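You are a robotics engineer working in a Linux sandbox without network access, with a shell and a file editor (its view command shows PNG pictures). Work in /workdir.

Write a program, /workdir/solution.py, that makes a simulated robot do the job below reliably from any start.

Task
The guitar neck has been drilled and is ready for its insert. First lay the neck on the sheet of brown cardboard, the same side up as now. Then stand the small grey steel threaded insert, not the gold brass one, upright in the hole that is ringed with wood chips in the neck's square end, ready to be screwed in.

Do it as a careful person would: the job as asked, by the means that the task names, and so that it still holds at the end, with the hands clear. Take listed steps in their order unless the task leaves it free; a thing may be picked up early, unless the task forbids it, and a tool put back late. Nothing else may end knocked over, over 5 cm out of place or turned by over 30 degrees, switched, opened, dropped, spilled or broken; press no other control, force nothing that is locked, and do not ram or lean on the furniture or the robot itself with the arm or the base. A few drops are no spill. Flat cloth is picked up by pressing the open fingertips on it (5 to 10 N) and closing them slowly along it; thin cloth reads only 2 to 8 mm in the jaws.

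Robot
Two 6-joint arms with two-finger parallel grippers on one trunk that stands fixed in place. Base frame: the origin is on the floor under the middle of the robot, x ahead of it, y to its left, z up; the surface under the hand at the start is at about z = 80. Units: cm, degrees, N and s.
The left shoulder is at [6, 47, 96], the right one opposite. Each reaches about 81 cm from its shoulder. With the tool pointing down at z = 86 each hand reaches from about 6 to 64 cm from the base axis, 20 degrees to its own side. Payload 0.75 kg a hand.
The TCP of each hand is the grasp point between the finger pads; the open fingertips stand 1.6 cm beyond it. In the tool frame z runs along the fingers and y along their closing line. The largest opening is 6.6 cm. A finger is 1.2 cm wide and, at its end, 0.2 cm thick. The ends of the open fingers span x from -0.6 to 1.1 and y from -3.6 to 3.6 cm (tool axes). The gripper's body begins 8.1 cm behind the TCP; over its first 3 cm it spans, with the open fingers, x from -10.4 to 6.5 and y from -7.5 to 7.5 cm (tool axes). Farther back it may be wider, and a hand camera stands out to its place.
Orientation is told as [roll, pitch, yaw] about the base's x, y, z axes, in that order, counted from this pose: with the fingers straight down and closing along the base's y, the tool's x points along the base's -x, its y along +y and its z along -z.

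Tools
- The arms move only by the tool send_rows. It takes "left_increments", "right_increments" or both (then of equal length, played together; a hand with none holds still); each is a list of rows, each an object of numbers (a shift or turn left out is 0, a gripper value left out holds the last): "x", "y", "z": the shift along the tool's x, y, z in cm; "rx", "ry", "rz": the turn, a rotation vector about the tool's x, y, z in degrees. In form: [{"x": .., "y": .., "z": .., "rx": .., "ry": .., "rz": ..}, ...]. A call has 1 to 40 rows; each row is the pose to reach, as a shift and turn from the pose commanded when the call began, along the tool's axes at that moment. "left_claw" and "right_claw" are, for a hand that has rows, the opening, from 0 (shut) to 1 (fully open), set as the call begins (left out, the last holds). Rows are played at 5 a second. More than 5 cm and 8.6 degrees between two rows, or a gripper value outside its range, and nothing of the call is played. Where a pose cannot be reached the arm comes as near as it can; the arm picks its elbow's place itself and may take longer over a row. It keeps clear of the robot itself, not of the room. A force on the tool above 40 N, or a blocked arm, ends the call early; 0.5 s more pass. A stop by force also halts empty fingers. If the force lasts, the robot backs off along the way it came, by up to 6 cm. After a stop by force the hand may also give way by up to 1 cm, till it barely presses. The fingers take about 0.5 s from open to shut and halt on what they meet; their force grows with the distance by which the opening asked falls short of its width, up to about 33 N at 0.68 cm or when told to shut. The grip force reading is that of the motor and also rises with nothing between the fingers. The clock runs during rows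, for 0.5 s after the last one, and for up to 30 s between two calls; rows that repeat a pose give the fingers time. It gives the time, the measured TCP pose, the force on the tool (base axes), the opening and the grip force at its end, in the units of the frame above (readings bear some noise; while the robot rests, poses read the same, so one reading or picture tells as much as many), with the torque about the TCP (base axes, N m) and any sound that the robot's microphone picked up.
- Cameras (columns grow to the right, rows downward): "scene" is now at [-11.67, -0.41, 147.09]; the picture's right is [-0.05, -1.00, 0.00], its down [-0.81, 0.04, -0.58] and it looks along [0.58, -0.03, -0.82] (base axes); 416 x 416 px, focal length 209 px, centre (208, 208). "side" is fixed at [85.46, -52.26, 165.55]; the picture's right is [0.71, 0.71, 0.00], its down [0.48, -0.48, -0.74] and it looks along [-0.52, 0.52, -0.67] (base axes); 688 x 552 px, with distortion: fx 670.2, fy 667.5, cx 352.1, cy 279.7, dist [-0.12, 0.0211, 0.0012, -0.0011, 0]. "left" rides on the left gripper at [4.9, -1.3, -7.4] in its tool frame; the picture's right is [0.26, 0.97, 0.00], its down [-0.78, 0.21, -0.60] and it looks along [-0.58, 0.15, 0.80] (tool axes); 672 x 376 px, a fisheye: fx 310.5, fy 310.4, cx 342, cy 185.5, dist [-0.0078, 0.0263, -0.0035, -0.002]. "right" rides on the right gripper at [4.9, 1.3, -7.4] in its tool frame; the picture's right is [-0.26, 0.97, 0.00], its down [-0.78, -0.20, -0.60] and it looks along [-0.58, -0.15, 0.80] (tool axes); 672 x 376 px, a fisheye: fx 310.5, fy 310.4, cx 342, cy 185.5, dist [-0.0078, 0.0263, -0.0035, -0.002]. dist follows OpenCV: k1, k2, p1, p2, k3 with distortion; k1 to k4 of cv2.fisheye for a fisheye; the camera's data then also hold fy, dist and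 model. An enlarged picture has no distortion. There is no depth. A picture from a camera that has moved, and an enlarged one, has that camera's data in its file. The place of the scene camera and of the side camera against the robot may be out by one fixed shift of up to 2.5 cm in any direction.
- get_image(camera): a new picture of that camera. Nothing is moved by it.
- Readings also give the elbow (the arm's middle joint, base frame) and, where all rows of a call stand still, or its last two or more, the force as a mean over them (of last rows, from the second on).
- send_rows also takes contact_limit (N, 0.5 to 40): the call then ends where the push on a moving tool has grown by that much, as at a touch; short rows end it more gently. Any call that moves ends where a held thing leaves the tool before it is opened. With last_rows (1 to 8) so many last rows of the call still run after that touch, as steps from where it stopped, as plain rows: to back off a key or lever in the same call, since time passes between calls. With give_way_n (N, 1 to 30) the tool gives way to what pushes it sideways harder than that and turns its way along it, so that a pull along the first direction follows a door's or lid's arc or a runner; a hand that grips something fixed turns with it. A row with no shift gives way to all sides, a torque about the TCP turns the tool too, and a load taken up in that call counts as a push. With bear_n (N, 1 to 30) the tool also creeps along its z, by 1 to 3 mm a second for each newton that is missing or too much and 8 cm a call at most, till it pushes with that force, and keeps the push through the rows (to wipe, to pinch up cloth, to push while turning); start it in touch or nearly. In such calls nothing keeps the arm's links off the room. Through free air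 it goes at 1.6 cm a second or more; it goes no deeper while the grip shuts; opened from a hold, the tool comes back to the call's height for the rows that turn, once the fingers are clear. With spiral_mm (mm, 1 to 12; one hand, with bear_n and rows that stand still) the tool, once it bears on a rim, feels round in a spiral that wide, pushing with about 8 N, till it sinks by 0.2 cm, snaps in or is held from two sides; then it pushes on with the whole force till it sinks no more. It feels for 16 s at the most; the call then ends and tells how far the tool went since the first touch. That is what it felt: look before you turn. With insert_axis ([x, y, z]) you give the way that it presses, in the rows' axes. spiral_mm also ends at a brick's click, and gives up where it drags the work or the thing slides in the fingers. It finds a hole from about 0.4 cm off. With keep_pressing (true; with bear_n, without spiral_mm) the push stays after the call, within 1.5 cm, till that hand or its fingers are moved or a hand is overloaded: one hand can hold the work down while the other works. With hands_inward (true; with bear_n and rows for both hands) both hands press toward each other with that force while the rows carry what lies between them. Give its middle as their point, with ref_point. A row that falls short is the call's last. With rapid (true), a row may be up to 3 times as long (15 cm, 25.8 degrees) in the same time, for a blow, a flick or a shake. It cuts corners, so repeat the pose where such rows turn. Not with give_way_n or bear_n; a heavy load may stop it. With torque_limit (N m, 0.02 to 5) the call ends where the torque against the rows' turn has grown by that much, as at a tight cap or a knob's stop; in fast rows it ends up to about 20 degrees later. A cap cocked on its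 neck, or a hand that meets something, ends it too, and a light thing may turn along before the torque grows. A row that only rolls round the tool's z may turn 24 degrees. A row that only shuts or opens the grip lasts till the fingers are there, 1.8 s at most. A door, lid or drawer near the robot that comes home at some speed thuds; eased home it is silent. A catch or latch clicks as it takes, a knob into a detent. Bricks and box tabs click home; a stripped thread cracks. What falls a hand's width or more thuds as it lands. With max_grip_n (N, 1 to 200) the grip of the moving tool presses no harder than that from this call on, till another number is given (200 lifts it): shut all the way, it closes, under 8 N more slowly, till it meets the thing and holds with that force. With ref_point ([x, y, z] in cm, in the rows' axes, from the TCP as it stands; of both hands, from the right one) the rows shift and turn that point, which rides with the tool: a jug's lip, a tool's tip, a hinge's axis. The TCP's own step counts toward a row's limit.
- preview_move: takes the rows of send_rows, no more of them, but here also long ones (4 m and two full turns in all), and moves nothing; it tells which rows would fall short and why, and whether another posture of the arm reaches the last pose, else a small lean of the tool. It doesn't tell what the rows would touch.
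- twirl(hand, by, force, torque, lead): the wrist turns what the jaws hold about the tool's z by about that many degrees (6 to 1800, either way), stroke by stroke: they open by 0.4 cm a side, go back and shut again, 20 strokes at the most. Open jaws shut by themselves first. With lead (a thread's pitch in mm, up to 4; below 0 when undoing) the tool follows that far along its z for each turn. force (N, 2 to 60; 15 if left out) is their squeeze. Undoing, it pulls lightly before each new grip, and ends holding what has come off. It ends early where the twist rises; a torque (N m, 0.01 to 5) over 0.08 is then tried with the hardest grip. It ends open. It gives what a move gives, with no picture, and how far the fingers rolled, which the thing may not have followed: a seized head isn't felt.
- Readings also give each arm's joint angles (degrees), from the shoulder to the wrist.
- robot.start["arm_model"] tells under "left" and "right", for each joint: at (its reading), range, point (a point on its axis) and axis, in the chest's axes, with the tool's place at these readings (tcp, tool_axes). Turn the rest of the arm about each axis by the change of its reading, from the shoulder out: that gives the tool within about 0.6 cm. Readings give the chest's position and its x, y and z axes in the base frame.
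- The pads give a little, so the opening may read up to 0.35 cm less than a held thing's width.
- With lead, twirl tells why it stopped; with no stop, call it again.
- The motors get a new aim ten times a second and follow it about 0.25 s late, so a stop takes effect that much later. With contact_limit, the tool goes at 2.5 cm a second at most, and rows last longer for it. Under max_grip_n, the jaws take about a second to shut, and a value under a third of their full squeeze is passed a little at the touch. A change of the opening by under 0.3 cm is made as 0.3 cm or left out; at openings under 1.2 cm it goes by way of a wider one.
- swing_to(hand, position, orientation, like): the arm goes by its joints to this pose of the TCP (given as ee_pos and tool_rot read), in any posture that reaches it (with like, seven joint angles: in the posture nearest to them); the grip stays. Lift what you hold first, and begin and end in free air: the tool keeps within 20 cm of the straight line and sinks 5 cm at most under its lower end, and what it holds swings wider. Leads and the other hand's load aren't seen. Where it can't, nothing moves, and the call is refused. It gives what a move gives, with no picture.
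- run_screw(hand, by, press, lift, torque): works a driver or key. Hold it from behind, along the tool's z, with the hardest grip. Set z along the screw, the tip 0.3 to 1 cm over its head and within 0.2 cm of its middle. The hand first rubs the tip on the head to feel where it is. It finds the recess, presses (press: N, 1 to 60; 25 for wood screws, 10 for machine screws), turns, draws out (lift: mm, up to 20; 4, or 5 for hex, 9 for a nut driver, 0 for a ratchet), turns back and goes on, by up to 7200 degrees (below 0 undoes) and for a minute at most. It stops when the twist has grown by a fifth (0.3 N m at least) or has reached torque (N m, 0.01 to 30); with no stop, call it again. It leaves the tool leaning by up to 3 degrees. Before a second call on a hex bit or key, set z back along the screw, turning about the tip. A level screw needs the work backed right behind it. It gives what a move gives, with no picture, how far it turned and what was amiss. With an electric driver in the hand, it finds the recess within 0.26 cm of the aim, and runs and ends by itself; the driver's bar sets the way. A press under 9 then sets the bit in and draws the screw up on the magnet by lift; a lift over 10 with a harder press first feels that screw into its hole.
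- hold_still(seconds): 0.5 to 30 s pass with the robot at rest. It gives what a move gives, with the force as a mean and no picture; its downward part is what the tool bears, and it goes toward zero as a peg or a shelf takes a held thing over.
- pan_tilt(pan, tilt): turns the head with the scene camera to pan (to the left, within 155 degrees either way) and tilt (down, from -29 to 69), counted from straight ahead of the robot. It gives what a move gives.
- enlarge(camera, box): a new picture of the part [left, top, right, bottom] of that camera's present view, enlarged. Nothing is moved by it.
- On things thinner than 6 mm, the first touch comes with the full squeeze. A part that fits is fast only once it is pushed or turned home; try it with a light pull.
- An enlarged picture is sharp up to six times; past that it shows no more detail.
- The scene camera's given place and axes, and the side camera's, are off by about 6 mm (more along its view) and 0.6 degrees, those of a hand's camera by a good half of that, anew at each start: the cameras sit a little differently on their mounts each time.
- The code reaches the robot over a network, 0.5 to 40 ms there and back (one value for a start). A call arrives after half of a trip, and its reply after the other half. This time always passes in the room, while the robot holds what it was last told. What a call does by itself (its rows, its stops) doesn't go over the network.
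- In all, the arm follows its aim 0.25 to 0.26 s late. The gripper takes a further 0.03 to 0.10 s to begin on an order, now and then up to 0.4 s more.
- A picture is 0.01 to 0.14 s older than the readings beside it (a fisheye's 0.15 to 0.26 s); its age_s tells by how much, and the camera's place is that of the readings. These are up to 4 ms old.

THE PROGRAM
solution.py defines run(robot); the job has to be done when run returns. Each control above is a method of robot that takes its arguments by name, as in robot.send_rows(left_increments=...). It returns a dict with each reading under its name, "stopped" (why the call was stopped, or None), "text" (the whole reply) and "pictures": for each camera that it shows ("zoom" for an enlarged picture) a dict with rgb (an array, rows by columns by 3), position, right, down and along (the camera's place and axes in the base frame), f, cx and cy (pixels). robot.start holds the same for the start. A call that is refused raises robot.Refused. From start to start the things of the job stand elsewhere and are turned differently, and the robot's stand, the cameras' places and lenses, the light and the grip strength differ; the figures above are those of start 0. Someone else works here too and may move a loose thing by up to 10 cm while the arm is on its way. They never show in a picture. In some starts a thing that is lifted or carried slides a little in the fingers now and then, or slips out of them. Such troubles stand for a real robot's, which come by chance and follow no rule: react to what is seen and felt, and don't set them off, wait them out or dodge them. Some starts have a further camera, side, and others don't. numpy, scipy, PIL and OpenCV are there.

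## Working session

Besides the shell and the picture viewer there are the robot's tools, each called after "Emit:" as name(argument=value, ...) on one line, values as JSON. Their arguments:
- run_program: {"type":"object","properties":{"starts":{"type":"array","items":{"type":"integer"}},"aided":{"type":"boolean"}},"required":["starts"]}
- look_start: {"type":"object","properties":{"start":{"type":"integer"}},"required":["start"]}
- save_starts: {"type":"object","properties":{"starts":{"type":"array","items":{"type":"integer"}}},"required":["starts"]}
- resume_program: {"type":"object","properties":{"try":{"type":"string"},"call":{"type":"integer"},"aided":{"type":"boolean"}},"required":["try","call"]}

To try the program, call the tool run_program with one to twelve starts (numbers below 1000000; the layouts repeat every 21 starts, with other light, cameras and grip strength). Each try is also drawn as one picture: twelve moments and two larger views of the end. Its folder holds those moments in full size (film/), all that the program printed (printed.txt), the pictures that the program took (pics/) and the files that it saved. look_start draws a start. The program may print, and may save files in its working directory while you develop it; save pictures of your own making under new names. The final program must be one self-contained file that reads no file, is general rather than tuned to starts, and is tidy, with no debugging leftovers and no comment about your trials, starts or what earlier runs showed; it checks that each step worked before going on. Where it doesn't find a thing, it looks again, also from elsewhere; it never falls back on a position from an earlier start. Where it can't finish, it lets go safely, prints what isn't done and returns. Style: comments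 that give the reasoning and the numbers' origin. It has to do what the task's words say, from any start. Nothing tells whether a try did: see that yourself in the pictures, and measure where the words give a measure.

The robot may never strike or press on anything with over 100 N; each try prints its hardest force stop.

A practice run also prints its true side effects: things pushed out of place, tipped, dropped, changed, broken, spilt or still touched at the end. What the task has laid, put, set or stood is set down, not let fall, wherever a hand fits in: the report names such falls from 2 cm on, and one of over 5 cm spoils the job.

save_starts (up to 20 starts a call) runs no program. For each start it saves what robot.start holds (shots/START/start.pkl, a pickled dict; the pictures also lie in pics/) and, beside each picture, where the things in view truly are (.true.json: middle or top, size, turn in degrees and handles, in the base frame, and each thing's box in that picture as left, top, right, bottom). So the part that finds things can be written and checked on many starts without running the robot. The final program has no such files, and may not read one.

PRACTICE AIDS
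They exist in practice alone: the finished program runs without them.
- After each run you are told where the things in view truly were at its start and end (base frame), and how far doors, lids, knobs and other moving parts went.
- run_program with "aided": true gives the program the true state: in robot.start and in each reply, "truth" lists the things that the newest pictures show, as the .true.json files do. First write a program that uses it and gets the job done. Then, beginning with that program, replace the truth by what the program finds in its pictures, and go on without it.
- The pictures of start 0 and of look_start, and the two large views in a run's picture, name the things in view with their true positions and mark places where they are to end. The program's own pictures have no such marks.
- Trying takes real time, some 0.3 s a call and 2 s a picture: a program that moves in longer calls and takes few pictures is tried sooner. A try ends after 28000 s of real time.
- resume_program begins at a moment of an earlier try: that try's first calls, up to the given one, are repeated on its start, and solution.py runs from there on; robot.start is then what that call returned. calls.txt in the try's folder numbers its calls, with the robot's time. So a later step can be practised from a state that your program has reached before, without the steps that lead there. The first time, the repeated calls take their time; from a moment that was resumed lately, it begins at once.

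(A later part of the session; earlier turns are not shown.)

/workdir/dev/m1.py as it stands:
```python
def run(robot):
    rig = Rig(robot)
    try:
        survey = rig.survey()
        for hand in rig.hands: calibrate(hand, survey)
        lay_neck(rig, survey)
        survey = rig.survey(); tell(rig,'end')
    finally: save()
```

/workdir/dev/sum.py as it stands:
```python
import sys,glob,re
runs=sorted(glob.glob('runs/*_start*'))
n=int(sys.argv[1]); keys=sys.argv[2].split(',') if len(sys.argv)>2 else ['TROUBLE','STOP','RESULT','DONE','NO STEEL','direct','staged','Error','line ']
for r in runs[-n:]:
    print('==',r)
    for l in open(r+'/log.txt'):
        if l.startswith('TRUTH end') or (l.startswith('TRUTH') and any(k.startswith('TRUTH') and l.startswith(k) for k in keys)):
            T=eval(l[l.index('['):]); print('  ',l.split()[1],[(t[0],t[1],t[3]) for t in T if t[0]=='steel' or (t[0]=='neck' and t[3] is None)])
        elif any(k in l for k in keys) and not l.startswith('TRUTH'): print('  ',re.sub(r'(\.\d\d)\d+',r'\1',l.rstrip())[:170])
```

```bash
cd /workdir; python3 dev/sum.py 1 TROUBLE,STOP,RESULT,DONE,direct,staged,Error,line,down,hole,socket,plan
```

```text
== runs/026_start11
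   plan 0.75 [55.12 21.79] -92.50 [np.int64(10), np.int64(10)]
   direct 84.70 29.99
   staged 23.23 left 48.00 [48.26 13.63 80.4 ]
   socket [-0.18 -1.08 -0.34] [ 1.18 -2.92] 0.91 0
   socket [-0.01  0.05  0.04] [-0.17 -0.37] 0.96 0
   socket [-0.07  0.06 -0.09] [0.07 0.13] 0.98 0
   socket [ 0.12 -0.02  0.16] [-0.01 -0.13] 0.98 0
   socket [ 0.28 -0.14 -0.05] [0.01 0.96] 0.97 0
   socket [-0.    0.01 -0.02] [-0.17  1.23] 0.95 0
   down 0.6 [-0.11 -0.03  0.32]
   down -0.2 [ 0.02 -0.13  0.01]
   socket [-0.21  0.09  0.02] [0.55 1.79] 0.91 0
   direct 0.0 17.99
   socket [0.1  0.76 0.03] [0.19 0.76] 0.93 0
   socket [-0.05  0.01  0.06] [0.25 0.66] 0.93 0
   socket [-0.03 -0.01 -0.05] [0.19 0.22] 0.95 0
   socket [0.04 0.04 0.1 ] [0.32 0.11] 0.98 0
   socket [-0.04  0.03 -0.02] [ 0.59 -0.01] 0.93 0
   socket [ 0.11 -0.04 -0.09] [0.02 0.63] 0.95 0
   hole [55.34 21.29 82.93] [-0.23 -0.34 -0.17] 0.5
   socket [-0.1   0.02  0.1 ] [0.2  0.45] 0.97 0
   hole [55.68 21.17 82.53] [ 0.34 -0.11 -0.4 ] 0.35
   socket [0.03 0.02 0.01] [0.16 0.31] 0.97 0
   hole [55.8  21.15 82.44] [ 0.12 -0.02 -0.09] 0.31
   socket [-0.02 -0.03 -0.04] [0.26 0.17] 0.97 0
   hole [55.51 21.22 82.74] [-0.17  0.05  0.21] 0.38
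   socket [0.01 0.01 0.01] [-0.31  0.32] 0.95 0
   hole [55.65 21.15 82.59] [ 0.14 -0.07 -0.15] 0.34
   socket [ 0.   -0.    0.04] [-0.09  0.55] 0.97 0
   hole [55.26 21.32 83.13] [-0.25  0.1   0.39] 0.48
   socket [-0.03 -0.01 -0.03] [-0.07  0.56] 0.97 0
   hole [55.71 21.18 82.49] [ 0.45 -0.14 -0.64] 0.35
   socket [ 0.02  0.04 -0.01] [-0.13  0.41] 0.95 0
   hole [55.25 21.32 83.1 ] [-0.45  0.13  0.61] 0.52
   socket [-0.02  0.01  0.02] [0.1  0.16] 0.97 0
   hole [55.26 21.34 83.06] [ 0.01  0.02 -0.04] 0.49
   down 0.6 [ 0.24 -0.02  0.48]
   down -0.2 [ 0.3  -0.09 -0.05]
   socket [-0.04 -0.04  0.07] [ 0.84 -0.28] 0.97 0
   hole [55.28 21.3  83.05] [ 0.03 -0.03 -0.03] 0.5
   socket [-0.01  0.01 -0.02] [ 1.09 -0.46] 0.97 0
   hole [55.18 21.34 82.93] [-0.1   0.04 -0.12] 0.51
   down 0.6 [ 0.15 -0.18  0.62]
   down -0.2 [ 0.18 -0.21  0.11]
   socket [0.01 0.02 0.06] [-0.21 -0.07] 0.96 0
   hole [55.52 21.2  83.06] [ 0.29 -0.13  0.07] 0.58
   socket [-0.   -0.03 -0.  ] [ 0.15 -0.05] 0.96 0
   hole [55.47 21.2  83.1 ] [-0.05  0.01  0.04] 0.57
   down 0.6 [0.18 0.01 0.62]
   down -0.2 [ 0.25 -0.1  -0.  ]
   socket [ 0.05 -0.02  0.  ] [-0.45 -0.14] 0.96 0
   hole [55.8  21.08 83.1 ] [ 0.31 -0.12  0.02] 0.45
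   socket [ 0.01  0.02 -0.01] [-0.55  0.18] 0.97 0
   hole [55.75 21.12 83.12] [-0.05  0.04  0.03] 0.48
   down 0.6 [ 0.15 -0.13  0.6 ]
   down -0.2 [ 0.09 -0.08 -0.01]
   socket [-0.02  0.    0.02] [ 0.06 -0.05] 0.96 0
   hole [56.12 20.93 82.79] [ 0.34 -0.17 -0.32] 0.39
   socket [ 0.03  0.01 -0.02] [0.05 0.06] 0.96 0
   hole [56.09 20.93 82.82] [-0.03  0.01  0.03] 0.39
   down 0.6 [ 0.13 -0.13  0.7 ]
   down -0.2 [ 0.31 -0.19  0.24]
   socket [-0.03  0.    0.03] [0.19 0.18] 0.95 0
   hole [55.91 21.01 83.11] [-0.19  0.08  0.3 ] 0.53
   socket [ 0.05 -0.02  0.  ] [-0.14  0.16] 0.96 0
   hole [55.95 20.99 83.05] [ 0.04 -0.02 -0.06] 0.54
   down 0.6 [ 0.07 -0.08  0.49]
   down -0.2 [ 0.18 -0.1   0.02]
   socket [-0.05  0.   -0.03] [ 0.59 -0.55] 0.96 0
   hole [56.09 20.9  83.05] [ 0.16 -0.1  -0.03] 0.57
   socket [ 0.02 -0.01  0.04] [ 0.65 -0.45] 0.96 0
   hole [56.08 20.91 83.08] [-0.02  0.01  0.03] 0.54
   down 0.6 [ 0.14 -0.01  0.56]
   down -0.2 [0.14 0.02 0.04]
   socket [-0.06 -0.03 -0.04] [0.26 0.07] 0.97 0
   RESULT [ 0.07 -0.01 -0.  ] 0.27
   DONE
   end [('steel', [56.2, 20.0, 83.7], 0), ('neck', [56.2, 20.0, 81.3], None)]
```

```bash
cd /workdir && ls -la . src dev && wc -l src/* && cat src/10_geo.py
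```

```text
.:
total 104
drwxr-xr-x 10 agent agent  4096 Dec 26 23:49 .
drwxr-xr-x 22 root  root   4096 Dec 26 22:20 ..
drwxr-xr-x  2 agent agent  4096 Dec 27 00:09 __pycache__
drwxr-xr-x  2 agent agent  4096 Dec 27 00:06 dev
-rwxr-xr-x  1 agent agent   106 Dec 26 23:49 mk.sh
drwxr-xr-x  2 agent agent  4096 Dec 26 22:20 pics
drwxr-xr-x 52 agent agent  4096 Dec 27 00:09 runs
drwxr-xr-x 42 agent agent  4096 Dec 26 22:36 shots
-rw-r--r--  1 agent agent 60835 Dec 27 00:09 solution.py
drwxr-xr-x  2 agent agent  4096 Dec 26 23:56 src
drwxr-xr-x  3 agent agent  4096 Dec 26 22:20 start0
drwxr-xr-x  2 agent agent  4096 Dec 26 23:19 v

dev:
total 100
drwxr-xr-x  2 agent agent 4096 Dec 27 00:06 .
drwxr-xr-x 10 agent agent 4096 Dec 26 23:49 ..
-rw-r--r--  1 agent agent  842 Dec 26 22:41 a1.py
-rw-r--r--  1 agent agent  745 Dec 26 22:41 a2.py
-rw-r--r--  1 agent agent  941 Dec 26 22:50 a3.py
-rw-r--r--  1 agent agent 1416 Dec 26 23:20 a4.py
-rw-r--r--  1 agent agent 7867 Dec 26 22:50 base.py
-rw-r--r--  1 agent agent 1327 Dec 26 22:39 e1.py
-rw-r--r--  1 agent agent 1285 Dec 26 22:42 e2.py
-rw-r--r--  1 agent agent 1326 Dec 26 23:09 e3.py
-rw-r--r--  1 agent agent 1903 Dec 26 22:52 e4.py
-rw-r--r--  1 agent agent 1275 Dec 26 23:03 e5.py
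-rw-r--r--  1 agent agent  899 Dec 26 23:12 e6.py
-rw-r--r--  1 agent agent 1344 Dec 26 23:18 e7.py
-rw-r--r--  1 agent agent 1423 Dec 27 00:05 j1.py
-rw-r--r--  1 agent agent  228 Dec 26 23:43 m1.py
-rw-r--r--  1 agent agent  900 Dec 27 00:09 m2.py
-rw-r--r--  1 agent agent  836 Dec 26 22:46 mont.py
-rw-r--r--  1 agent agent 2509 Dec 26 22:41 reg.py
-rw-r--r--  1 agent agent  685 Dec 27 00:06 sum.py
-rw-r--r--  1 agent agent 1565 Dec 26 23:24 t1.py
-rw-r--r--  1 agent agent  895 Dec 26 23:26 t2.py
-rw-r--r--  1 agent agent 1473 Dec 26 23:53 t3.py
-rw-r--r--  1 agent agent  906 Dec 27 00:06 t4.py

src:
total 84
drwxr-xr-x  2 agent agent  4096 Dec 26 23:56 .
drwxr-xr-x 10 agent agent  4096 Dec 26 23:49 ..
-rw-r--r--  1 agent agent  7197 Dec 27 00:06 10_geo.py
-rw-r--r--  1 agent agent  7244 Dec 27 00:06 20_map.py
-rw-r--r--  1 agent agent  4940 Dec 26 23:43 30_reg.py
-rw-r--r--  1 agent agent  5037 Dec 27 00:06 35_tips.py
-rw-r--r--  1 agent agent 14834 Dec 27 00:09 40_arm.py
-rw-r--r--  1 agent agent  6958 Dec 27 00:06 50_neck.py
-rw-r--r--  1 agent agent 12576 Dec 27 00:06 60_insert.py
-rw-r--r--  1 agent agent  1149 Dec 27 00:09 dbg.py
  196 src/10_geo.py
  133 src/20_map.py
   96 src/30_reg.py
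  108 src/35_tips.py
  302 src/40_arm.py
  143 src/50_neck.py
  268 src/60_insert.py
   22 src/dbg.py
 1268 total
"""Lay the guitar neck on the cardboard, then stand the steel insert in its hole.

The head camera maps the bench from above. Each hand matches its own pictures to that
map, which takes out what the motor readings and the camera mounts are off by. Both hands
carry the neck; one hand then takes the insert and steers it into the hole by sight.
Units are cm, degrees and N, in the base frame unless a comment says otherwise.
"""
import copy
import itertools
import re

import cv2
import numpy as np
from scipy.optimize import least_squares, minimize
from scipy.spatial.transform import Rotation

# The work, as measured on top-down pictures of it.
BENCH_Z = 80.0
SHEET_Z = 80.4
SHEET_SIZE = np.array([78.0, 34.6])     # the width is taken at the ends of its bowed edge
NECK_HEIGHT = 2.7
# Along the neck, distances count from the hole toward the head: (distance, half width).
NECK_OUTLINE = np.array([[-5.6, 2.8], [7, 2.65], [41.3, 2.2], [43, 2.3], [45.3, 3.7],
                         [57, 2.9], [58.5, 1.0]])
NECK_MIDDLE = NECK_OUTLINE[[0, -1], 0].mean()
NECK_RIM = np.vstack([NECK_OUTLINE, NECK_OUTLINE * [1, -1]])
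TUNERS = np.array([[d, side * w] for d, w in ((46.55, 2.15), (50.55, 1.97), (54.55, 1.8))
                   for side in (-1, 1)])
INSERT_RADIUS, INSERT_HEIGHT = 0.6, 1.3
SOCKET_FLATS = 0.6                      # the hexagon in the insert's top, across its flats
HOLE_RADIUS = 0.527

UP = np.array([0.0, 0.0, 1.0])
DOWN = np.diag([-1.0, 1.0, -1.0])       # the tool's axes at orientation [0, 0, 0]


class Trouble(Exception):
    """A step did not work. The caller looks again and has another go."""


# ---------------------------------------------------------------- geometry

def turn(vector):
    return Rotation.from_rotvec(vector, degrees=True).as_matrix()


def rotvec(matrix):
    return Rotation.from_matrix(matrix).as_rotvec(degrees=True)


def nearest_rotation(matrix):
    u, _, vt = np.linalg.svd(matrix)
    return u @ vt


def norm(vector):
    return np.linalg.norm(vector, axis=-1)


def unit(vector):
    vector = np.asarray(vector, float)
    return vector / norm(vector)[..., None]


def heading(vector):
    return np.degrees(np.arctan2(vector[1], vector[0]))


def at_height(xy, z):
    xy = np.asarray(xy, float)[..., :2]
    return np.concatenate([xy, np.broadcast_to(z, xy.shape[:-1])[..., None]], -1)


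def leaning(azimuth, lean):
    """Tool axes with the fingers leaning toward an azimuth and closing level."""
    return turn(azimuth * UP) @ turn([0, -lean, 0]) @ DOWN


class Frame:
    """Where a flat-lying thing is: an origin and the heading of its long axis."""

    def __init__(self, origin, yaw):
        self.origin, self.yaw = np.array(origin[:2], float), float(yaw)
        self.axes = turn(yaw * UP)[:2, :2]

    def world(self, local):
        return self.origin + np.asarray(local, float) @ self.axes.T

    def local(self, points):
        return (np.asarray(points, float)[..., :2] - self.origin) @ self.axes


def inside_sheet(sheet, points):
    """How far points lie inside the sheet's edge (below 0: outside)."""
    return (SHEET_SIZE / 2 - np.abs(sheet.local(points))).min(-1)


def outside_neck(neck, points):
    """How far points lie from the neck's outline (below 0: on the neck)."""
    along, across = np.moveaxis(neck.local(points), -1, 0)
    beyond = np.maximum(NECK_OUTLINE[0, 0] - along, along - NECK_OUTLINE[-1, 0])
    return np.maximum(np.abs(across) - np.interp(along, *NECK_OUTLINE.T), beyond)


def surface_z(sheet, points):
    return np.where(inside_sheet(sheet, points) > 0, SHEET_Z, BENCH_Z)


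class View:
    """A picture with its camera: pinhole, or fisheye for a hand's whole picture."""

    def __init__(self, picture):
        self.rgb = picture["rgb"]
        self.pos = np.array(picture["position"], float)
        self.axes = nearest_rotation(np.array([picture[k] for k in ("right", "down", "along")]).T)
        self.focal = np.array([picture["f"], picture.get("fy", picture["f"])])
        self.centre = np.array([picture["cx"], picture["cy"]])
        self.fisheye = picture["dist"] if picture.get("model") == "fisheye" else None

    def move(self, pivot, shift, rotation):
        self.pos = pivot + shift + rotation @ (self.pos - pivot)
        self.axes = rotation @ self.axes

    def moved(self, pivot, shift, rotation):
        other = copy.copy(self)
        other.move(pivot, shift, rotation)
        return other

    def stretch(self, angle):
        return 1 + sum(k * angle ** (2 * i + 2) for i, k in enumerate(self.fisheye))

    def project(self, points):
        q = (np.asarray(points, float) - self.pos) @ self.axes
        if self.fisheye is None:
            return q[..., :2] / np.maximum(q[..., 2:], 1e-3) * self.focal + self.centre
        radius = norm(q[..., :2])[..., None] + 1e-9
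        angle = np.minimum(np.arctan2(radius, q[..., 2:]), 1.5)   # the lens model folds back later
        return q[..., :2] / radius * angle * self.stretch(angle) * self.focal + self.centre

    def ray(self, pixels):
        xy = (np.asarray(pixels, float) - self.centre) / self.focal
        radius = norm(xy)[..., None] + 1e-9
        angle = np.arctan(radius)
        if self.fisheye is not None:
            for _ in range(8):
                angle = radius / self.stretch(angle)
        return np.concatenate([xy / radius * np.sin(angle), np.cos(angle)], -1) @ self.axes.T

    def on_level(self, pixels, z):
        ray = self.ray(pixels)
        return self.pos + ray * (z - self.pos[2]) / ray[..., 2:]

    def relevel(self, point, z):
        """The place at height z that this camera sees in line with the point."""
        return self.on_level(self.project(point), z)

    def sample(self, points):
        """The colours at a grid of points, and how many pixels each lies inside the border."""
        uv = self.project(points).astype(np.float32)
        inset = np.minimum(uv, np.array(self.rgb.shape[1::-1]) - 1 - uv).min(-1)
        colours = cv2.remap(self.rgb, uv[..., 0], uv[..., 1], cv2.INTER_LINEAR,
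                            borderMode=cv2.BORDER_REPLICATE)
        return colours.astype(np.float32), inset


def grid(low, high, step):
    """The xy of a top-down picture whose rows run along x and columns along y."""
    return np.stack(np.meshgrid(*[np.arange(a, b, step) for a, b in zip(low, high)],
                                indexing="ij"), -1)


def blur(image, sigma):
    return cv2.GaussianBlur(image.astype(np.float32), (0, 0), sigma)


def disc(radius):
    return cv2.getStructuringElement(cv2.MORPH_ELLIPSE, (2 * radius + 1,) * 2)


def brightness(rgb):
    """In logarithms, so that contrasts read the same in any light or shadow."""
    return np.log(rgb[..., :2].mean(-1).astype(np.float32) + 8)


def ratio(rgb, a, b):
    return np.log((rgb[..., a] + np.float32(8)) / (rgb[..., b] + np.float32(8)))


def peak(image):
    return np.unravel_index(np.argmax(image), image.shape)


def peaks(image, spacing, floor):
    """Local maxima over a floor, the highest first."""
    top = cv2.dilate(image, np.ones((spacing, spacing), np.uint8))
    return sorted(map(tuple, np.argwhere((image == top) & (image > floor))), key=lambda i: -image[i])
```

```bash
cd /workdir && cat src/60_insert.py
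```

```text
# ---------------------------------------------------------------- step 2: the insert

PINCH_OPENING = 3.0                     # 0.9 of room on either side of the insert
PINCH_FORCE = 20
SOCKET_FIT, HOLE_FIT = 0.68, 0.35       # true fits rate about 0.85 and 0.55, false ones 0.5 and 0.2
# The edges of the fingers at that opening, and the camera's lower corners, in tool axes.
HULL = np.array([[x, side * y, 1.7 - back] for back in np.arange(0, 8, 0.7) for side in (-1, 1)
                 for x in (-0.1 - 0.22 * back, 0.95 + 0.2 * back)
                 for y in (0.6, PINCH_OPENING / 2 + 0.2 + 0.42 * back)]
                + [[6.5, y, -8.1] for y in np.arange(-3.5, 3.6, 1)])


def pinch_pose(base, axes):
    """The pads' middle, 0.4 behind the tips, meets the insert 0.9 over its foot.

    That keeps the tips' lower corner 0.3 off the ground at any lean.
    """
    return base + 0.9 * UP + 0.4 * axes[:, 2], axes


def pinch_cost(hand, survey, base, axes):
    """How awkward a pinch is, in stretch and in room for the fingers; over 10 it won't do."""
    tip, _ = pinch_pose(base, axes)
    span, points = hand.span(tip, axes), tip + (HULL - TIP) @ axes.T
    obstacles = [(outside_neck(survey.neck, points), SHEET_Z + NECK_HEIGHT)]
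    if survey.brass is not None:
        obstacles.append((norm(points[:, :2] - survey.brass) - INSERT_RADIUS, SHEET_Z + INSERT_HEIGHT))
    room = min(np.maximum(beside, points[:, 2] - top).min() for beside, top in obstacles)
    if base[2] > SHEET_Z + 1:                       # on the neck, nothing else is as high
        room = 1
    return 0.3 * max(span - EASY_SPAN, 0) ** 2 + 10 * max(span - MAX_SPAN, 0) + 14 * max(0.8 - room, 0)


def best_pinch(hand, survey, base, lean, swerves=range(-90, 91, 15)):
    """The least awkward axes at this lean, and their cost; fingers in line with the arm are best."""
    toward = heading(base - hand.shoulder)
    choices = [(leaning(toward + swerve, lean), 0.03 * abs(swerve)) for swerve in swerves]
    return min(((axes, extra + pinch_cost(hand, survey, base, axes)) for axes, extra in choices),
               key=lambda choice: choice[1])


def plan_insert(rig, survey):
    """The hand, its axes at either end, and where the insert goes next.

    The insert stays upright only if the hand leans alike at both ends, and from more than
    about 30 degrees the chips hide the hole. One that needs more is first fetched nearer.
    """
    steel = at_height(survey.steel, surface_z(survey.sheet, survey.steel))
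    hole = at_height(survey.neck.origin, SHEET_Z + NECK_HEIGHT)
    setter = min(rig.hands, key=lambda hand: norm(hole - hand.shoulder))

    def route(hand, source, target, lean, swerves=range(-90, 91, 15)):
        first, cost = best_pinch(hand, survey, source, lean, swerves)
        last, more = best_pinch(hand, survey, target, lean, [0])
        return cost + more + 0.06 * abs(lean - 18), hand, first, last, target

    direct = min((route(setter, steel, hole, lean) for lean in range(12, 31, 2)), key=lambda r: r[0])
    log('direct', direct[0], np.degrees(np.arccos(-direct[2][2, 2])))
    if direct[0] < 3.5:
        return steel, *direct[1:]
    spots = at_height(survey.sheet.world(grid((-36, -15), (36.1, 15.1), 1.5).reshape(-1, 2)), SHEET_Z)
    spots = spots[(outside_neck(survey.neck, spots) > 3) & (norm(spots - setter.shoulder) < 70)]
    onward = np.array([best_pinch(setter, survey, spot, 20, [0])[1] for spot in spots])
    onward += 0.08 * norm(spots - steel) + 0.04 * norm(spots - hole)
    routes = [direct[:1] + direct[1:]] if direct[0] < 10 else []
    for hand in rig.hands:
        lean = min(range(12, 55, 2), key=lambda lean: best_pinch(hand, survey, steel, lean)[1] + 0.12 * lean)
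        first, cost = best_pinch(hand, survey, steel, lean)
        for i in np.argsort(onward)[:60]:
            last, more = best_pinch(hand, survey, spots[i], lean, [0])
            routes.append((cost + more + onward[i] + 0.03 * lean, hand, first, last, spots[i]))
    best = min(routes, key=lambda r: r[0])
    log('staged', best[0], best[1].name, np.degrees(np.arccos(-best[2][2, 2])), best[4])
    if best[0] > 40:
        raise Trouble("no hand can reach the steel insert")
    return steel, *best[1:]


def close_look(hand, point, radius=1.9):
    """An enlarged picture; at a radius of 1.9 it has all the detail that the camera gives."""
    whole = hand.corrected(hand.rig.robot.start["pictures"][hand.name], hand.first)
    return hand.corrected(hand.rig.enlarge(hand.name, whole, point, radius))


def see_insert(hand, base, axis, reach, view=None):
    """The foot and the axis of the insert that is about here."""
    top = base + INSERT_HEIGHT * axis
    view = view or close_look(hand, top, max(1.9, reach + 0.8))
    for tilt in (0, 15, -15, 30, -30):              # in the jaws it can only tip about their line
        guess = turn(tilt * hand.axes[:, 1]) @ axis
        found, found_axis, rating = find_socket(view, top, reach, guess)
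        log('socket', found - top, np.degrees(found_axis[:2]), round(float(rating), 2), tilt)
        as_expected = norm(found - top) < 0.3 and tilt_of(tipping(axis).T @ found_axis) < 5
        dump('socket', view, top, reach, guess, found, found_axis, rating)
        if rating > SOCKET_FIT - 0.2 * as_expected:
            return found - INSERT_HEIGHT * found_axis, found_axis
    raise Trouble("the steel insert is not where it was expected")


def tilt_of(axis):
    return np.degrees(np.arccos(min(axis[2], 1)))


class Pinch:
    """The insert in one hand's fingers."""

    def __init__(self, hand):
        self.hand, self.rig = hand, hand.rig
        self.foot = self.axis = None                # in tool axes, from the fingertips

    def held(self):
        tip, axes = self.hand.pose()
        return tip + axes @ self.foot, axes @ self.axis

    def measure(self, view=None):
        base, axis = see_insert(self.hand, *self.held(), 0.7, view)
        tip, axes = self.hand.pose()
        self.foot, self.axis = (base - tip) @ axes, axis @ axes
        log('held', self.foot, tilt_of(axis))
        return base, axis

    def pose_for(self, base, axes=None):
        axes = self.hand.axes if axes is None else axes
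        return base - axes @ self.foot, axes

    def take(self, base, axes):
        """Come down on an insert that stands on level ground."""
        hand = self.hand
        hand.grip(PINCH_OPENING)
        tip, _ = pinch_pose(base, axes)
        hand.rise(tip[2] + 9)
        hand.move(tip + 9 * UP - 1.5 * axes[:, 2] * [1, 1, 0], axes, step=4)
        for height, reach in ((4, 2.2), (1.6, 0.7)):
            hand.move(tip + height * UP, step=1.2)
            found, axis = see_insert(hand, base, UP, reach)
            if tilt_of(axis) > 12:
                raise Trouble("the steel insert does not stand upright")
            # Standing on level ground, the insert is a plumb line and a landmark for this posture.
            hand.true_up(found, base, tipping(axis).T)
        hand.move(tip + 0.7 * UP, step=0.3)
        self.close(*see_insert(hand, base, UP, 0.7))

    def close(self, base, axis):
        hand = self.hand
        hand.move(*pinch_pose(base, hand.axes), step=0.3)
        self.rig.relax([hand])
        hand.grip(0, PINCH_FORCE)
        if abs(hand.read("opening") - 2 * INSERT_RADIUS + 0.1) > 0.25:
            hand.grip(PINCH_OPENING)
            raise Trouble("the fingers missed the steel insert")
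        tip, axes = hand.pose()
        self.foot, self.axis = (base - tip) @ axes * [1, 0, 1], axis @ axes
        return self.measure()

    def carry(self, survey, base, axes):
        """Only as high as the way needs, so that it has little to fall if it slips."""
        hand, start = self.hand, self.held()[0]
        line = np.linspace(start, base, 60)
        floor = np.where(outside_neck(survey.neck, line) < 3.5, SHEET_Z + NECK_HEIGHT, SHEET_Z)
        if survey.brass is not None and norm(line[:, :2] - survey.brass).min() < 4:
            floor = np.maximum(floor, SHEET_Z + INSERT_HEIGHT)
        height = max(floor.max() + 1.4, base[2])
        hand.move(*self.pose_for(at_height(start, height)), step=0.5)
        self.measure()
        swing = axes @ hand.axes.T
        hand.move(*self.pose_for(at_height(base, height), axes), step=1.5)
        # What the readings are off by comes from the arm's joints, and turns with the arm.
        hand.twist = swing @ hand.twist @ swing.T
        if height > base[2] + 0.3:
            hand.move(*self.pose_for(base, axes), step=0.5)

    def straighten(self):
        """Where the insert has tipped in the jaws, tip the hand the other way."""
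        base, axis = self.held()
        if tilt_of(axis) > 2.5:
            self.hand.move(*self.pose_for(base, tipping(axis).T @ self.hand.pose()[1]))

    def above(self, base, height):
        """Go to a height on the way down to a place.

        The way slants a little toward the arm, so that the elbow keeps folding: a joint that
        stops or turns back sticks in its friction, and the hand ends 0.1 to 0.3 aside.
        """
        ahead = unit(at_height(base - self.hand.shoulder, 0.0))
        self.hand.move(*self.pose_for(base + height * UP + 0.15 * max(height, 0) * ahead),
                       step=0.25)

    def lower_onto(self, base, within):
        """Down till the ground stops it. Tells whether it came to rest at the place."""
        for height in (0.6, -0.2, -0.5, -0.9):
            self.above(base, height)
            miss = self.held()[0] - base
            log('down', height, miss)
            if norm(miss[:2]) > within + 0.3 * max(height, 0):
                return False
            if height < 0 and miss[2] > height + 0.13:
                break
        return True

    def let_go(self):
        """Open, and see how the insert stands."""
        base, axis = self.held()
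        self.rig.relax([self.hand])
        self.hand.grip(PINCH_OPENING)
        self.foot = self.axis = None
        return see_insert(self.hand, base, UP, 0.7)

    def sight_hole(self, hole, reach):
        """The hole and the held insert in one picture, so that the camera's errors cancel."""
        base, axis = self.held()
        view = close_look(self.hand, (hole + base + INSERT_HEIGHT * axis) / 2, 1.8 + reach)
        self.measure(view)
        found, rating = find_hole(view, hole, reach)
        dump('hole', view, hole, reach, found, rating, self.held()[0])
        log('hole', found, found - hole, round(float(rating), 2))
        return found if rating > HOLE_FIT else None

    def aim_at(self, hole, reach):
        """Sight the hole from higher and lower till two looks agree; lower, the insert hides it."""
        last = None
        for height in (2.2, 1.9, 1.5, 2.1, 1.6, 2.5, 1.8, 2.5, 1.8):
            self.above(hole, height)
            found = self.sight_hole(hole, reach)
            if found is not None:
                if last is not None and norm((found - last)[:2]) < 0.12:
                    return (found + last) / 2
                hole, last, reach = found, found if reach < 1 else None, 0.4
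            elif last is None:
                reach = 2.2
            self.straighten()
        raise Trouble("the hole is not to be seen")

    def seat(self, hole):
        """Steer the insert into the hole. It centres itself from up to 0.15 off."""
        for attempt in range(10):
            hole = self.aim_at(hole, 0.4 if attempt else 2.2)
            tell(self.rig, 'over')
            if self.lower_onto(hole, 0.09 + 0.01 * attempt):
                base, axis = self.let_go()
                log('RESULT', base - hole, tilt_of(axis))
                tell(self.rig, 'open')
                if norm((base - hole)[:2]) < 0.14 and tilt_of(axis) < 3:
                    return
                self.close(base, axis)
            self.hand.move(*self.pose_for(self.held()[0] + 1.2 * UP), step=0.3)
        raise Trouble("the insert would not seat")


def move_insert(rig, survey):
    """Take the steel insert to the hole, or first nearer. Tells whether it is in the hole."""
    steel, hand, first, last, target = plan_insert(rig, survey)
    pinch = Pinch(hand)
    pinch.take(steel, first)
    tell(rig, 'taken')
    to_hole = target[2] > SHEET_Z + 1
    if to_hole:
        pinch.carry(survey, target + 2.2 * UP, last)
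        pinch.seat(target)
    else:
        pinch.carry(survey, target + 1.4 * UP, last)
        pinch.measure()
        pinch.straighten()
        pinch.lower_onto(target, 2)
        pinch.let_go()
    hand.move(hand.tip() + 3 * UP, step=0.5)
    return to_hole
```

```bash
cd /workdir && cat src/40_arm.py src/dbg.py dev/m2.py mk.sh
```

```text
# ---------------------------------------------------------------- the arms

TIP = np.array([0.4, 0.0, 1.7])         # middle of the fingertips' end, in tool axes
# One fingertip's outline as its camera sees it, with y counted from the pad's face.
TIP_OUTLINE = np.array([[-0.32, 0, 0.7], [-0.1, 0, 1.7], [0.92, 0, 1.7], [0.95, 0.11, 1.7], [1.29, 0.81, 0]])
FULL_OPENING = 6.6
WRIST_TO_TCP = 20.0
# Shoulder to wrist is 60.6 at full stretch; past about 58 the joints' friction reads as a crash.
EASY_SPAN, MAX_SPAN = 54.0, 58.0
JOINTS = [0, 1, 3, 4, 5, 6]             # of the seven readings; the third is a dummy


class Hand:
    """One arm, moved in the map's frame by the place of its fingertips and the tool's axes."""

    def __init__(self, rig, name, side):
        self.rig, self.name, self.side = rig, name, side
        start = rig.robot.start
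        model, chest = start["arm_model"][name], np.array(start["chest position"])
        self.zero = np.array(model["at"])[JOINTS]
        self.pivots = np.array(model["point"])[JOINTS] + chest
        self.spindles = unit(np.array(model["axis"])[JOINTS])
        self.home = np.array(model["tcp"]) + chest, nearest_rotation(np.array(model["tool_axes"]).T)
        self.shoulder = self.pivots[1]
        self.first = self.reading()
        self.aim = self.first                       # the pose that the robot was last told
        self.way = np.ones(6)                       # the way each joint last turned
        # From readings to the map: a turn about the TCP, and a shift. And the camera's seat.
        self.twist, self.offset, self.seat = np.eye(3), np.zeros(3), None

    # -- readings

    def read(self, key):
        return self.rig.reply[f"{self.name}_{key}"]

    def reading(self):
        rotation = Rotation.from_euler("xyz", self.read("tool_rot"), degrees=True)
        return np.array(self.read("ee_pos")), rotation.as_matrix() @ DOWN

    def pose(self):
        tcp, axes = self.reading()
        axes = self.twist @ axes
        return tcp + self.offset + axes @ TIP, axes

    def tip(self):
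        return self.pose()[0]

    def as_read(self, tip, axes):
        return tip - axes @ TIP - self.offset, self.twist.T @ axes

    def joints(self):
        return self.inverse(*self.reading(), np.array(self.read("joint angles"))[JOINTS])

    # -- kinematics

    def forward(self, angles):
        """The TCP, the tool's axes and the Jacobian at these joint angles."""
        rotation, shift, spindles, pivots = np.eye(3), np.zeros(3), [], []
        for spindle, pivot, angle in zip(self.spindles, self.pivots, angles - self.zero):
            spindles.append(rotation @ spindle)
            pivots.append(rotation @ pivot + shift)
            own = turn(spindle * angle)
            shift, rotation = shift + rotation @ (pivot - own @ pivot), rotation @ own
        tcp = rotation @ self.home[0] + shift
        jacobian = np.hstack([np.radians(np.cross(spindles, tcp - pivots)), spindles]).T
        return tcp, rotation @ self.home[1], jacobian

    def inverse(self, tcp, axes, angles):
        for _ in range(60):
            now, now_axes, jacobian = self.forward(angles)
            miss = np.r_[tcp - now, rotvec(axes @ now_axes.T)]
            if np.abs(miss).max() < 1e-3:
                break
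            step = np.linalg.solve(jacobian.T @ jacobian + 1e-5 * np.eye(6), jacobian.T @ miss)
            angles = angles + step * min(1, 15 / np.abs(step).max())
        return angles

    def wrist(self, tip, axes):
        return tip - axes @ (TIP + [0, 0, WRIST_TO_TCP]) - self.offset

    def span(self, tip, axes):
        return norm(self.wrist(tip, axes) - self.shoulder)

    def lag(self, angles):
        """How far each joint rests from its command, from the readings after slow moves.

        Friction holds a joint back whichever way it went, and the arm's weight adds to
        that where shoulder and elbow have been lifting.
        """
        tcp, axes, _ = self.forward(angles)
        lever = norm((tcp - WRIST_TO_TCP * axes[:, 2] - self.shoulder)[:2])
        rising = np.array([-0.17, 0.018 * lever - 0.65, -0.02, -0.14, -0.18, -0.1])
        falling = np.array([0.13, 0.049 * lever + 0.26, 0.87, 0.12, 0.29, 0.12])
        return (rising + falling + self.way * (rising - falling)) / 2

    def aims_for(self, path):
        """The poses to command so that the soft arm follows a path of (tip, axes)."""
        angles = self.joints()
        stuck, aims = angles, []
        for tip, axes in path:
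            angles = self.inverse(*self.as_read(tip, axes), angles)
            # Smaller turns than these aren't worth reversing a joint through its friction.
            turning = np.abs(angles - stuck) > [0.03, 0.08, 0.12, 0.08, 0.08, 0.1]
            self.way = np.where(turning, np.sign(angles - stuck), self.way)
            stuck = np.where(turning, angles, stuck)
            aims.append(self.forward(angles - self.lag(angles))[:2])
        return aims

    # -- moves

    def move(self, tip, axes=None, step=2.5):
        self.rig.move({self: (tip, self.axes if axes is None else axes)}, step)

    def grip(self, opening, force=200):
        self.rig.grip({self: opening}, force)

    def rise(self, height):
        """Straight up, and back along the fingers as far as a stretched arm needs."""
        tip, axes = self.pose()
        if tip[2] < height - 0.5:
            tip = at_height(tip, height)
            spare = min(MAX_SPAN - 0.5 - self.span(tip, axes), 0)
            self.move(tip + spare * unit(at_height(tip - self.shoulder, 0.0)), axes, step=1.5)

    def park(self):
        """Up and to the side, out of the head camera's view of the work."""
        self.rise(BENCH_Z + 14)
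        place = np.array([27.0, 48.0 * self.side, 110.0])
        if norm(self.aim[0] - place) > 0.01:
            before = self.joints()
            self.rig.call("swing_to", hand=self.name, position=place.tolist(), orientation=[0, 0, 0])
            self.aim, self.axes, self.way = (place, DOWN), DOWN, np.sign(self.joints() - before)

    # -- the hand's camera

    def corrected(self, picture, taken_at=None):
        """A picture's camera on the map; for one taken at another reading, as it is now."""
        view, (tcp, axes) = View(picture), self.reading()
        if taken_at is not None:
            view.move(taken_at[0], tcp - taken_at[0], axes @ taken_at[1].T)
        view.pos += axes @ self.seat
        return view.moved(tcp, self.offset, self.twist)

    def true_up(self, seen, known, twist):
        """Correct the hand's pose by a landmark, which was seen at one place but is at another."""
        tcp = self.reading()[0] + self.offset
        self.twist = twist @ self.twist
        self.offset = self.offset + known - tcp - twist @ (seen - tcp)

    def look(self):
        self.rig.call("hold_still", seconds=0.5)    # a fisheye picture is up to 0.26 s old
        return self.rig.picture(self.name)

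    def find_seat(self, picture):
        """Shift the camera in the tool's frame till it sees both fingertips where they are."""
        view, (tcp, axes) = View(picture), self.reading()
        edges = Edges(view, brightness(view.rgb), 1.0, 0.8)
        outline = divided(TIP_OUTLINE + [0, self.read("opening") / 2, 0], 8)
        fingers = np.array([outline[::-1], outline * [1, -1, 1]])

        def rate(seats):
            return edges.rate(tcp + (fingers - seats[..., None, None, :]) @ axes.T).min(-1)

        # A mount is off by some 0.3 cm; 1 cm covers it.
        layers = [at_height(grid((-1, -1), (1, 1), 0.04).reshape(-1, 2), z) for z in np.arange(-1.2, 1.21, 0.1)]
        seat = max((seats[np.argmax(rate(seats))] for seats in layers), key=rate)
        seat, rating = climb(rate, seat, np.array([0.02, 0.02, 0.05]))
        log(self.name, 'seat', seat, round(float(rating), 2))
        if rating < 0.42:
            raise Trouble(f"the {self.name} camera does not show its fingertips clearly")
        self.seat = seat

    def locate(self, survey, picture=None, wide=False):
        """Match a picture to the map and correct the hand's pose by it. Returns the view."""
        view = self.corrected(picture or self.look())
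        tcp = self.reading()[0] + self.offset
        # At first the hand may be 6 degrees out and the map 3 cm; later only what posture adds.
        tilts, margin = ((-5, -2.5, 0, 2.5, 5), 5.5) if wide else ((-2, 0, 2), 2.0)
        true, score = match_to_map(survey, view, tcp, tilts, margin)
        twist = true.axes @ view.axes.T
        shift = true.pos - tcp - twist @ (view.pos - tcp)
        log(self.name, 'locate', round(float(score), 2), rotvec(twist), shift)
        if score < 0.3 or norm(shift) > margin + 1 or norm(rotvec(twist)) > 2.5 * max(tilts) + 1:
            raise Trouble(f"the {self.name} hand's picture does not match the map")
        self.twist, self.offset = twist @ self.twist, self.offset + shift
        return true


def between(a, b, part):
    """The pose that lies this part of the way from pose a to pose b."""
    return a[0] + part * (b[0] - a[0]), turn(part * rotvec(b[1] @ a[1].T)) @ a[1]


def steps_between(a, b, length, angle):
    return int(max(norm(b[0] - a[0]) / length, norm(rotvec(b[1] @ a[1].T)) / angle)) + 1


class Rig:
    """The robot: its latest readings, its two hands and its head camera."""

    def __init__(self, robot):
        self.robot, self.reply = robot, robot.start
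        self.left, self.right = self.hands = Hand(self, "left", 1), Hand(self, "right", -1)
        self.head_drop = None                       # how much lower the head is than it reads

    def call(self, control, **arguments):
        try:
            reply = getattr(self.robot, control)(**arguments)
        except self.robot.Refused as refusal:
            raise Trouble(f"{control} was refused: {refusal}") from None
        if "left_ee_pos" in reply:
            self.reply = reply
        return reply

    def picture(self, camera):
        return keep(self, camera, self.call("get_image", camera=camera)["pictures"][camera])

    def enlarge(self, camera, view, point, radius):
        """A close picture of what lies within a radius of a point."""
        size = np.array(view.rgb.shape[1::-1])
        half = min(int(radius * view.focal[0] / norm(point - view.pos)), size.min() // 2 - 1)
        middle = np.clip(np.round(view.project(point)), half, size - half)
        box = [int(edge) for edge in np.r_[middle - half, middle + half]]
        return keep(self, camera + '_zoom', self.call("enlarge", camera=camera, box=box)["pictures"]["zoom"])

    def follow(self, paths):
        """Play paths of equal length, one for each moving hand."""
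        aims = {hand: [hand.aim] + hand.aims_for(path) for hand, path in paths.items()}
        poses = {hand: [] for hand in paths}
        for legs in zip(*[zip(line, line[1:]) for line in aims.values()]):
            count = max(steps_between(*leg, 4.8, 8.3) for leg in legs)      # a row's limits
            for hand, leg in zip(paths, legs):
                poses[hand] += [between(*leg, (i + 1) / count) for i in range(count)]
        for hand, path in paths.items():
            hand.axes = path[-1][1]
        while any(poses.values()):
            self.play({hand: line[:39] + line[:39][-1:] for hand, line in poses.items()})
            poses = {hand: line[39:] for hand, line in poses.items()}
        for hand, path in paths.items():
            log('  ', hand.name, 'at', hand.tip(), 'miss', hand.tip() - path[-1][0], rotvec(hand.pose()[1] @ hand.axes.T), 'F', hand.read('wrist_force'), hand.read('opening'))

    def play(self, poses, **options):
        for hand, line in poses.items():
            tcp, axes = hand.aim
            rows = [np.r_[(p - tcp) @ axes, rotvec(axes.T @ a)].tolist() for p, a in line]
            options[f"{hand.name}_increments"] = [dict(zip(("x", "y", "z", "rx", "ry", "rz"), row))
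                                                  for row in rows]
        stopped = self.call("send_rows", **options)["stopped"]
        for hand, line in poses.items():
            hand.aim = line[-1]
        if stopped:
            log('STOP', self.reply['text'][:600])
            for hand in poses:
                angles = hand.joints()
                hand.aim = hand.reading() if "measured" in self.reply["text"] else hand.forward(angles - hand.lag(angles))[:2]
            raise Trouble(f"a move was cut short: {stopped}")

    def move(self, goals, step=2.5):
        """Straight lines from where the hands are, at so many cm a row."""
        legs = {hand: (hand.pose(), (np.array(tip, float), axes)) for hand, (tip, axes) in goals.items()}
        count = max(steps_between(*leg, step, 5) for leg in legs.values())
        self.follow({hand: [between(*leg, (i + 1) / count) for i in range(count)]
                     for hand, leg in legs.items()})

    def relax(self, hands):
        """Stop pressing, so that the hands neither sag nor drag when they let go."""
        for hand in hands:
            hand.way = np.zeros(6)
        self.follow({hand: [hand.pose()] for hand in hands})

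    def grip(self, openings, force=200):
        claws = {f"{hand.name}_claw": opening / FULL_OPENING for hand, opening in openings.items()}
        self.play({hand: [hand.aim] * 8 for hand in openings}, max_grip_n=force, **claws)
        log('grip', [(hand.name, hand.read('opening'), hand.read('grasp_force'), hand.tip()) for hand in openings])

    def head_view(self, picture):
        view = View(picture)
        view.pos[2] -= self.head_drop or 0
        return view

    def survey(self, pan=0, tilt=50):
        """Clear the hands away and map the bench with the head camera."""
        for hand in self.hands:
            hand.park()
        self.call("pan_tilt", pan=pan, tilt=tilt)
        self.call("hold_still", seconds=0.5)
        self.overview = self.head_view(self.picture("scene"))
        tiles = [(31, y) for y in (-58, -29, 0, 29, 58)] + [(61, y) for y in (-33, 2, 37)]
        survey = Survey([self.head_view(self.enlarge("scene", self.overview, at_height(tile, BENCH_Z), 20))
                         for tile in tiles])
        scale = survey.find_neck(BENCH_Z, leeway=0.06)      # the camera's height may be 3 cm out
        if self.head_drop is None:
            # The neck's known length tells how high the camera really is.
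            self.head_drop = (survey.eye[2] - BENCH_Z - NECK_HEIGHT) * (1 - 1 / scale)
            survey.lower_camera(self.head_drop)
        survey.find_sheet()
        survey.find_neck(surface_z(survey.sheet, survey.neck.world([NECK_MIDDLE, 0])), leeway=0.03)
        survey.find_inserts()
        log('survey neck', survey.neck.origin, survey.neck.yaw, 'sheet', survey.sheet.origin, survey.sheet.yaw, 'steel', survey.steel, survey.brass, scale)
        return survey


import pickle
np.set_printoptions(precision=2, suppress=True, linewidth=200)
LOG = []
OUT = open('log.txt', 'w')
def log(*a): print(*a, file=OUT, flush=True)
DUMP = []
def dump(*a): DUMP.append([vars(x).copy() if isinstance(x, View) else x for x in a])
def keep(rig, tag, picture):
    LOG.append(dict(tag=tag, pic=picture, r={k: v for k, v in rig.reply.items() if k not in ('pictures', 'text')},
                    cal={h.name: (h.twist.copy(), h.offset.copy(), h.seat) for h in rig.hands}))
    return picture
def save(): pickle.dump(LOG, open('log.pkl', 'wb'))
def tell(rig, tag):
    if 'truth' in rig.robot.start:
        T = {}
        for c in (['scene'] if tag in ('survey', 'end', 'trouble') else []) + [h.name for h in rig.hands if h.read('opening') < 4]:
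            T.update({t['name']: t for t in rig.robot.get_image(camera=c)['truth']})
        log('TRUTH', tag, [(t['name'].split()[0], t.get('centre', t.get('top')), t.get('yaw'), t.get('tilt')) for t in T.values() if t['name'].split()[0] in ('guitar', 'steel', 'brass', 'neck')])
def save():
    pickle.dump(LOG, open('log.pkl', 'wb')); pickle.dump(DUMP, open('dump.pkl', 'wb'))
def run(robot):
    rig = Rig(robot)
    try:
        for attempt in range(6):
            try:
                survey = rig.survey(); tell(rig, 'survey')
                for hand in rig.hands:
                    if hand.seat is None: calibrate(hand, survey)
                if inside_sheet(survey.sheet, survey.neck.world(NECK_RIM)).min() < 0:
                    lay_neck(rig, survey)
                elif survey.steel is None:
                    log('NO STEEL'); break
                elif move_insert(rig, survey):
                    log('DONE'); break
            except Trouble as t:
                log('TROUBLE', t); tell(rig, 'trouble')
                if any(h.read('opening') < 2 for h in rig.hands): break
        for hand in rig.hands: hand.park()
        tell(rig,'end')
    except Exception:
        import traceback; log('Error', traceback.format_exc()[-700:])
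    finally: save()
#!/bin/bash
cat src/[1-6]*.py src/dbg.py ${1:-dev/m1.py} > solution.py; python3 -m py_compile solution.py
```

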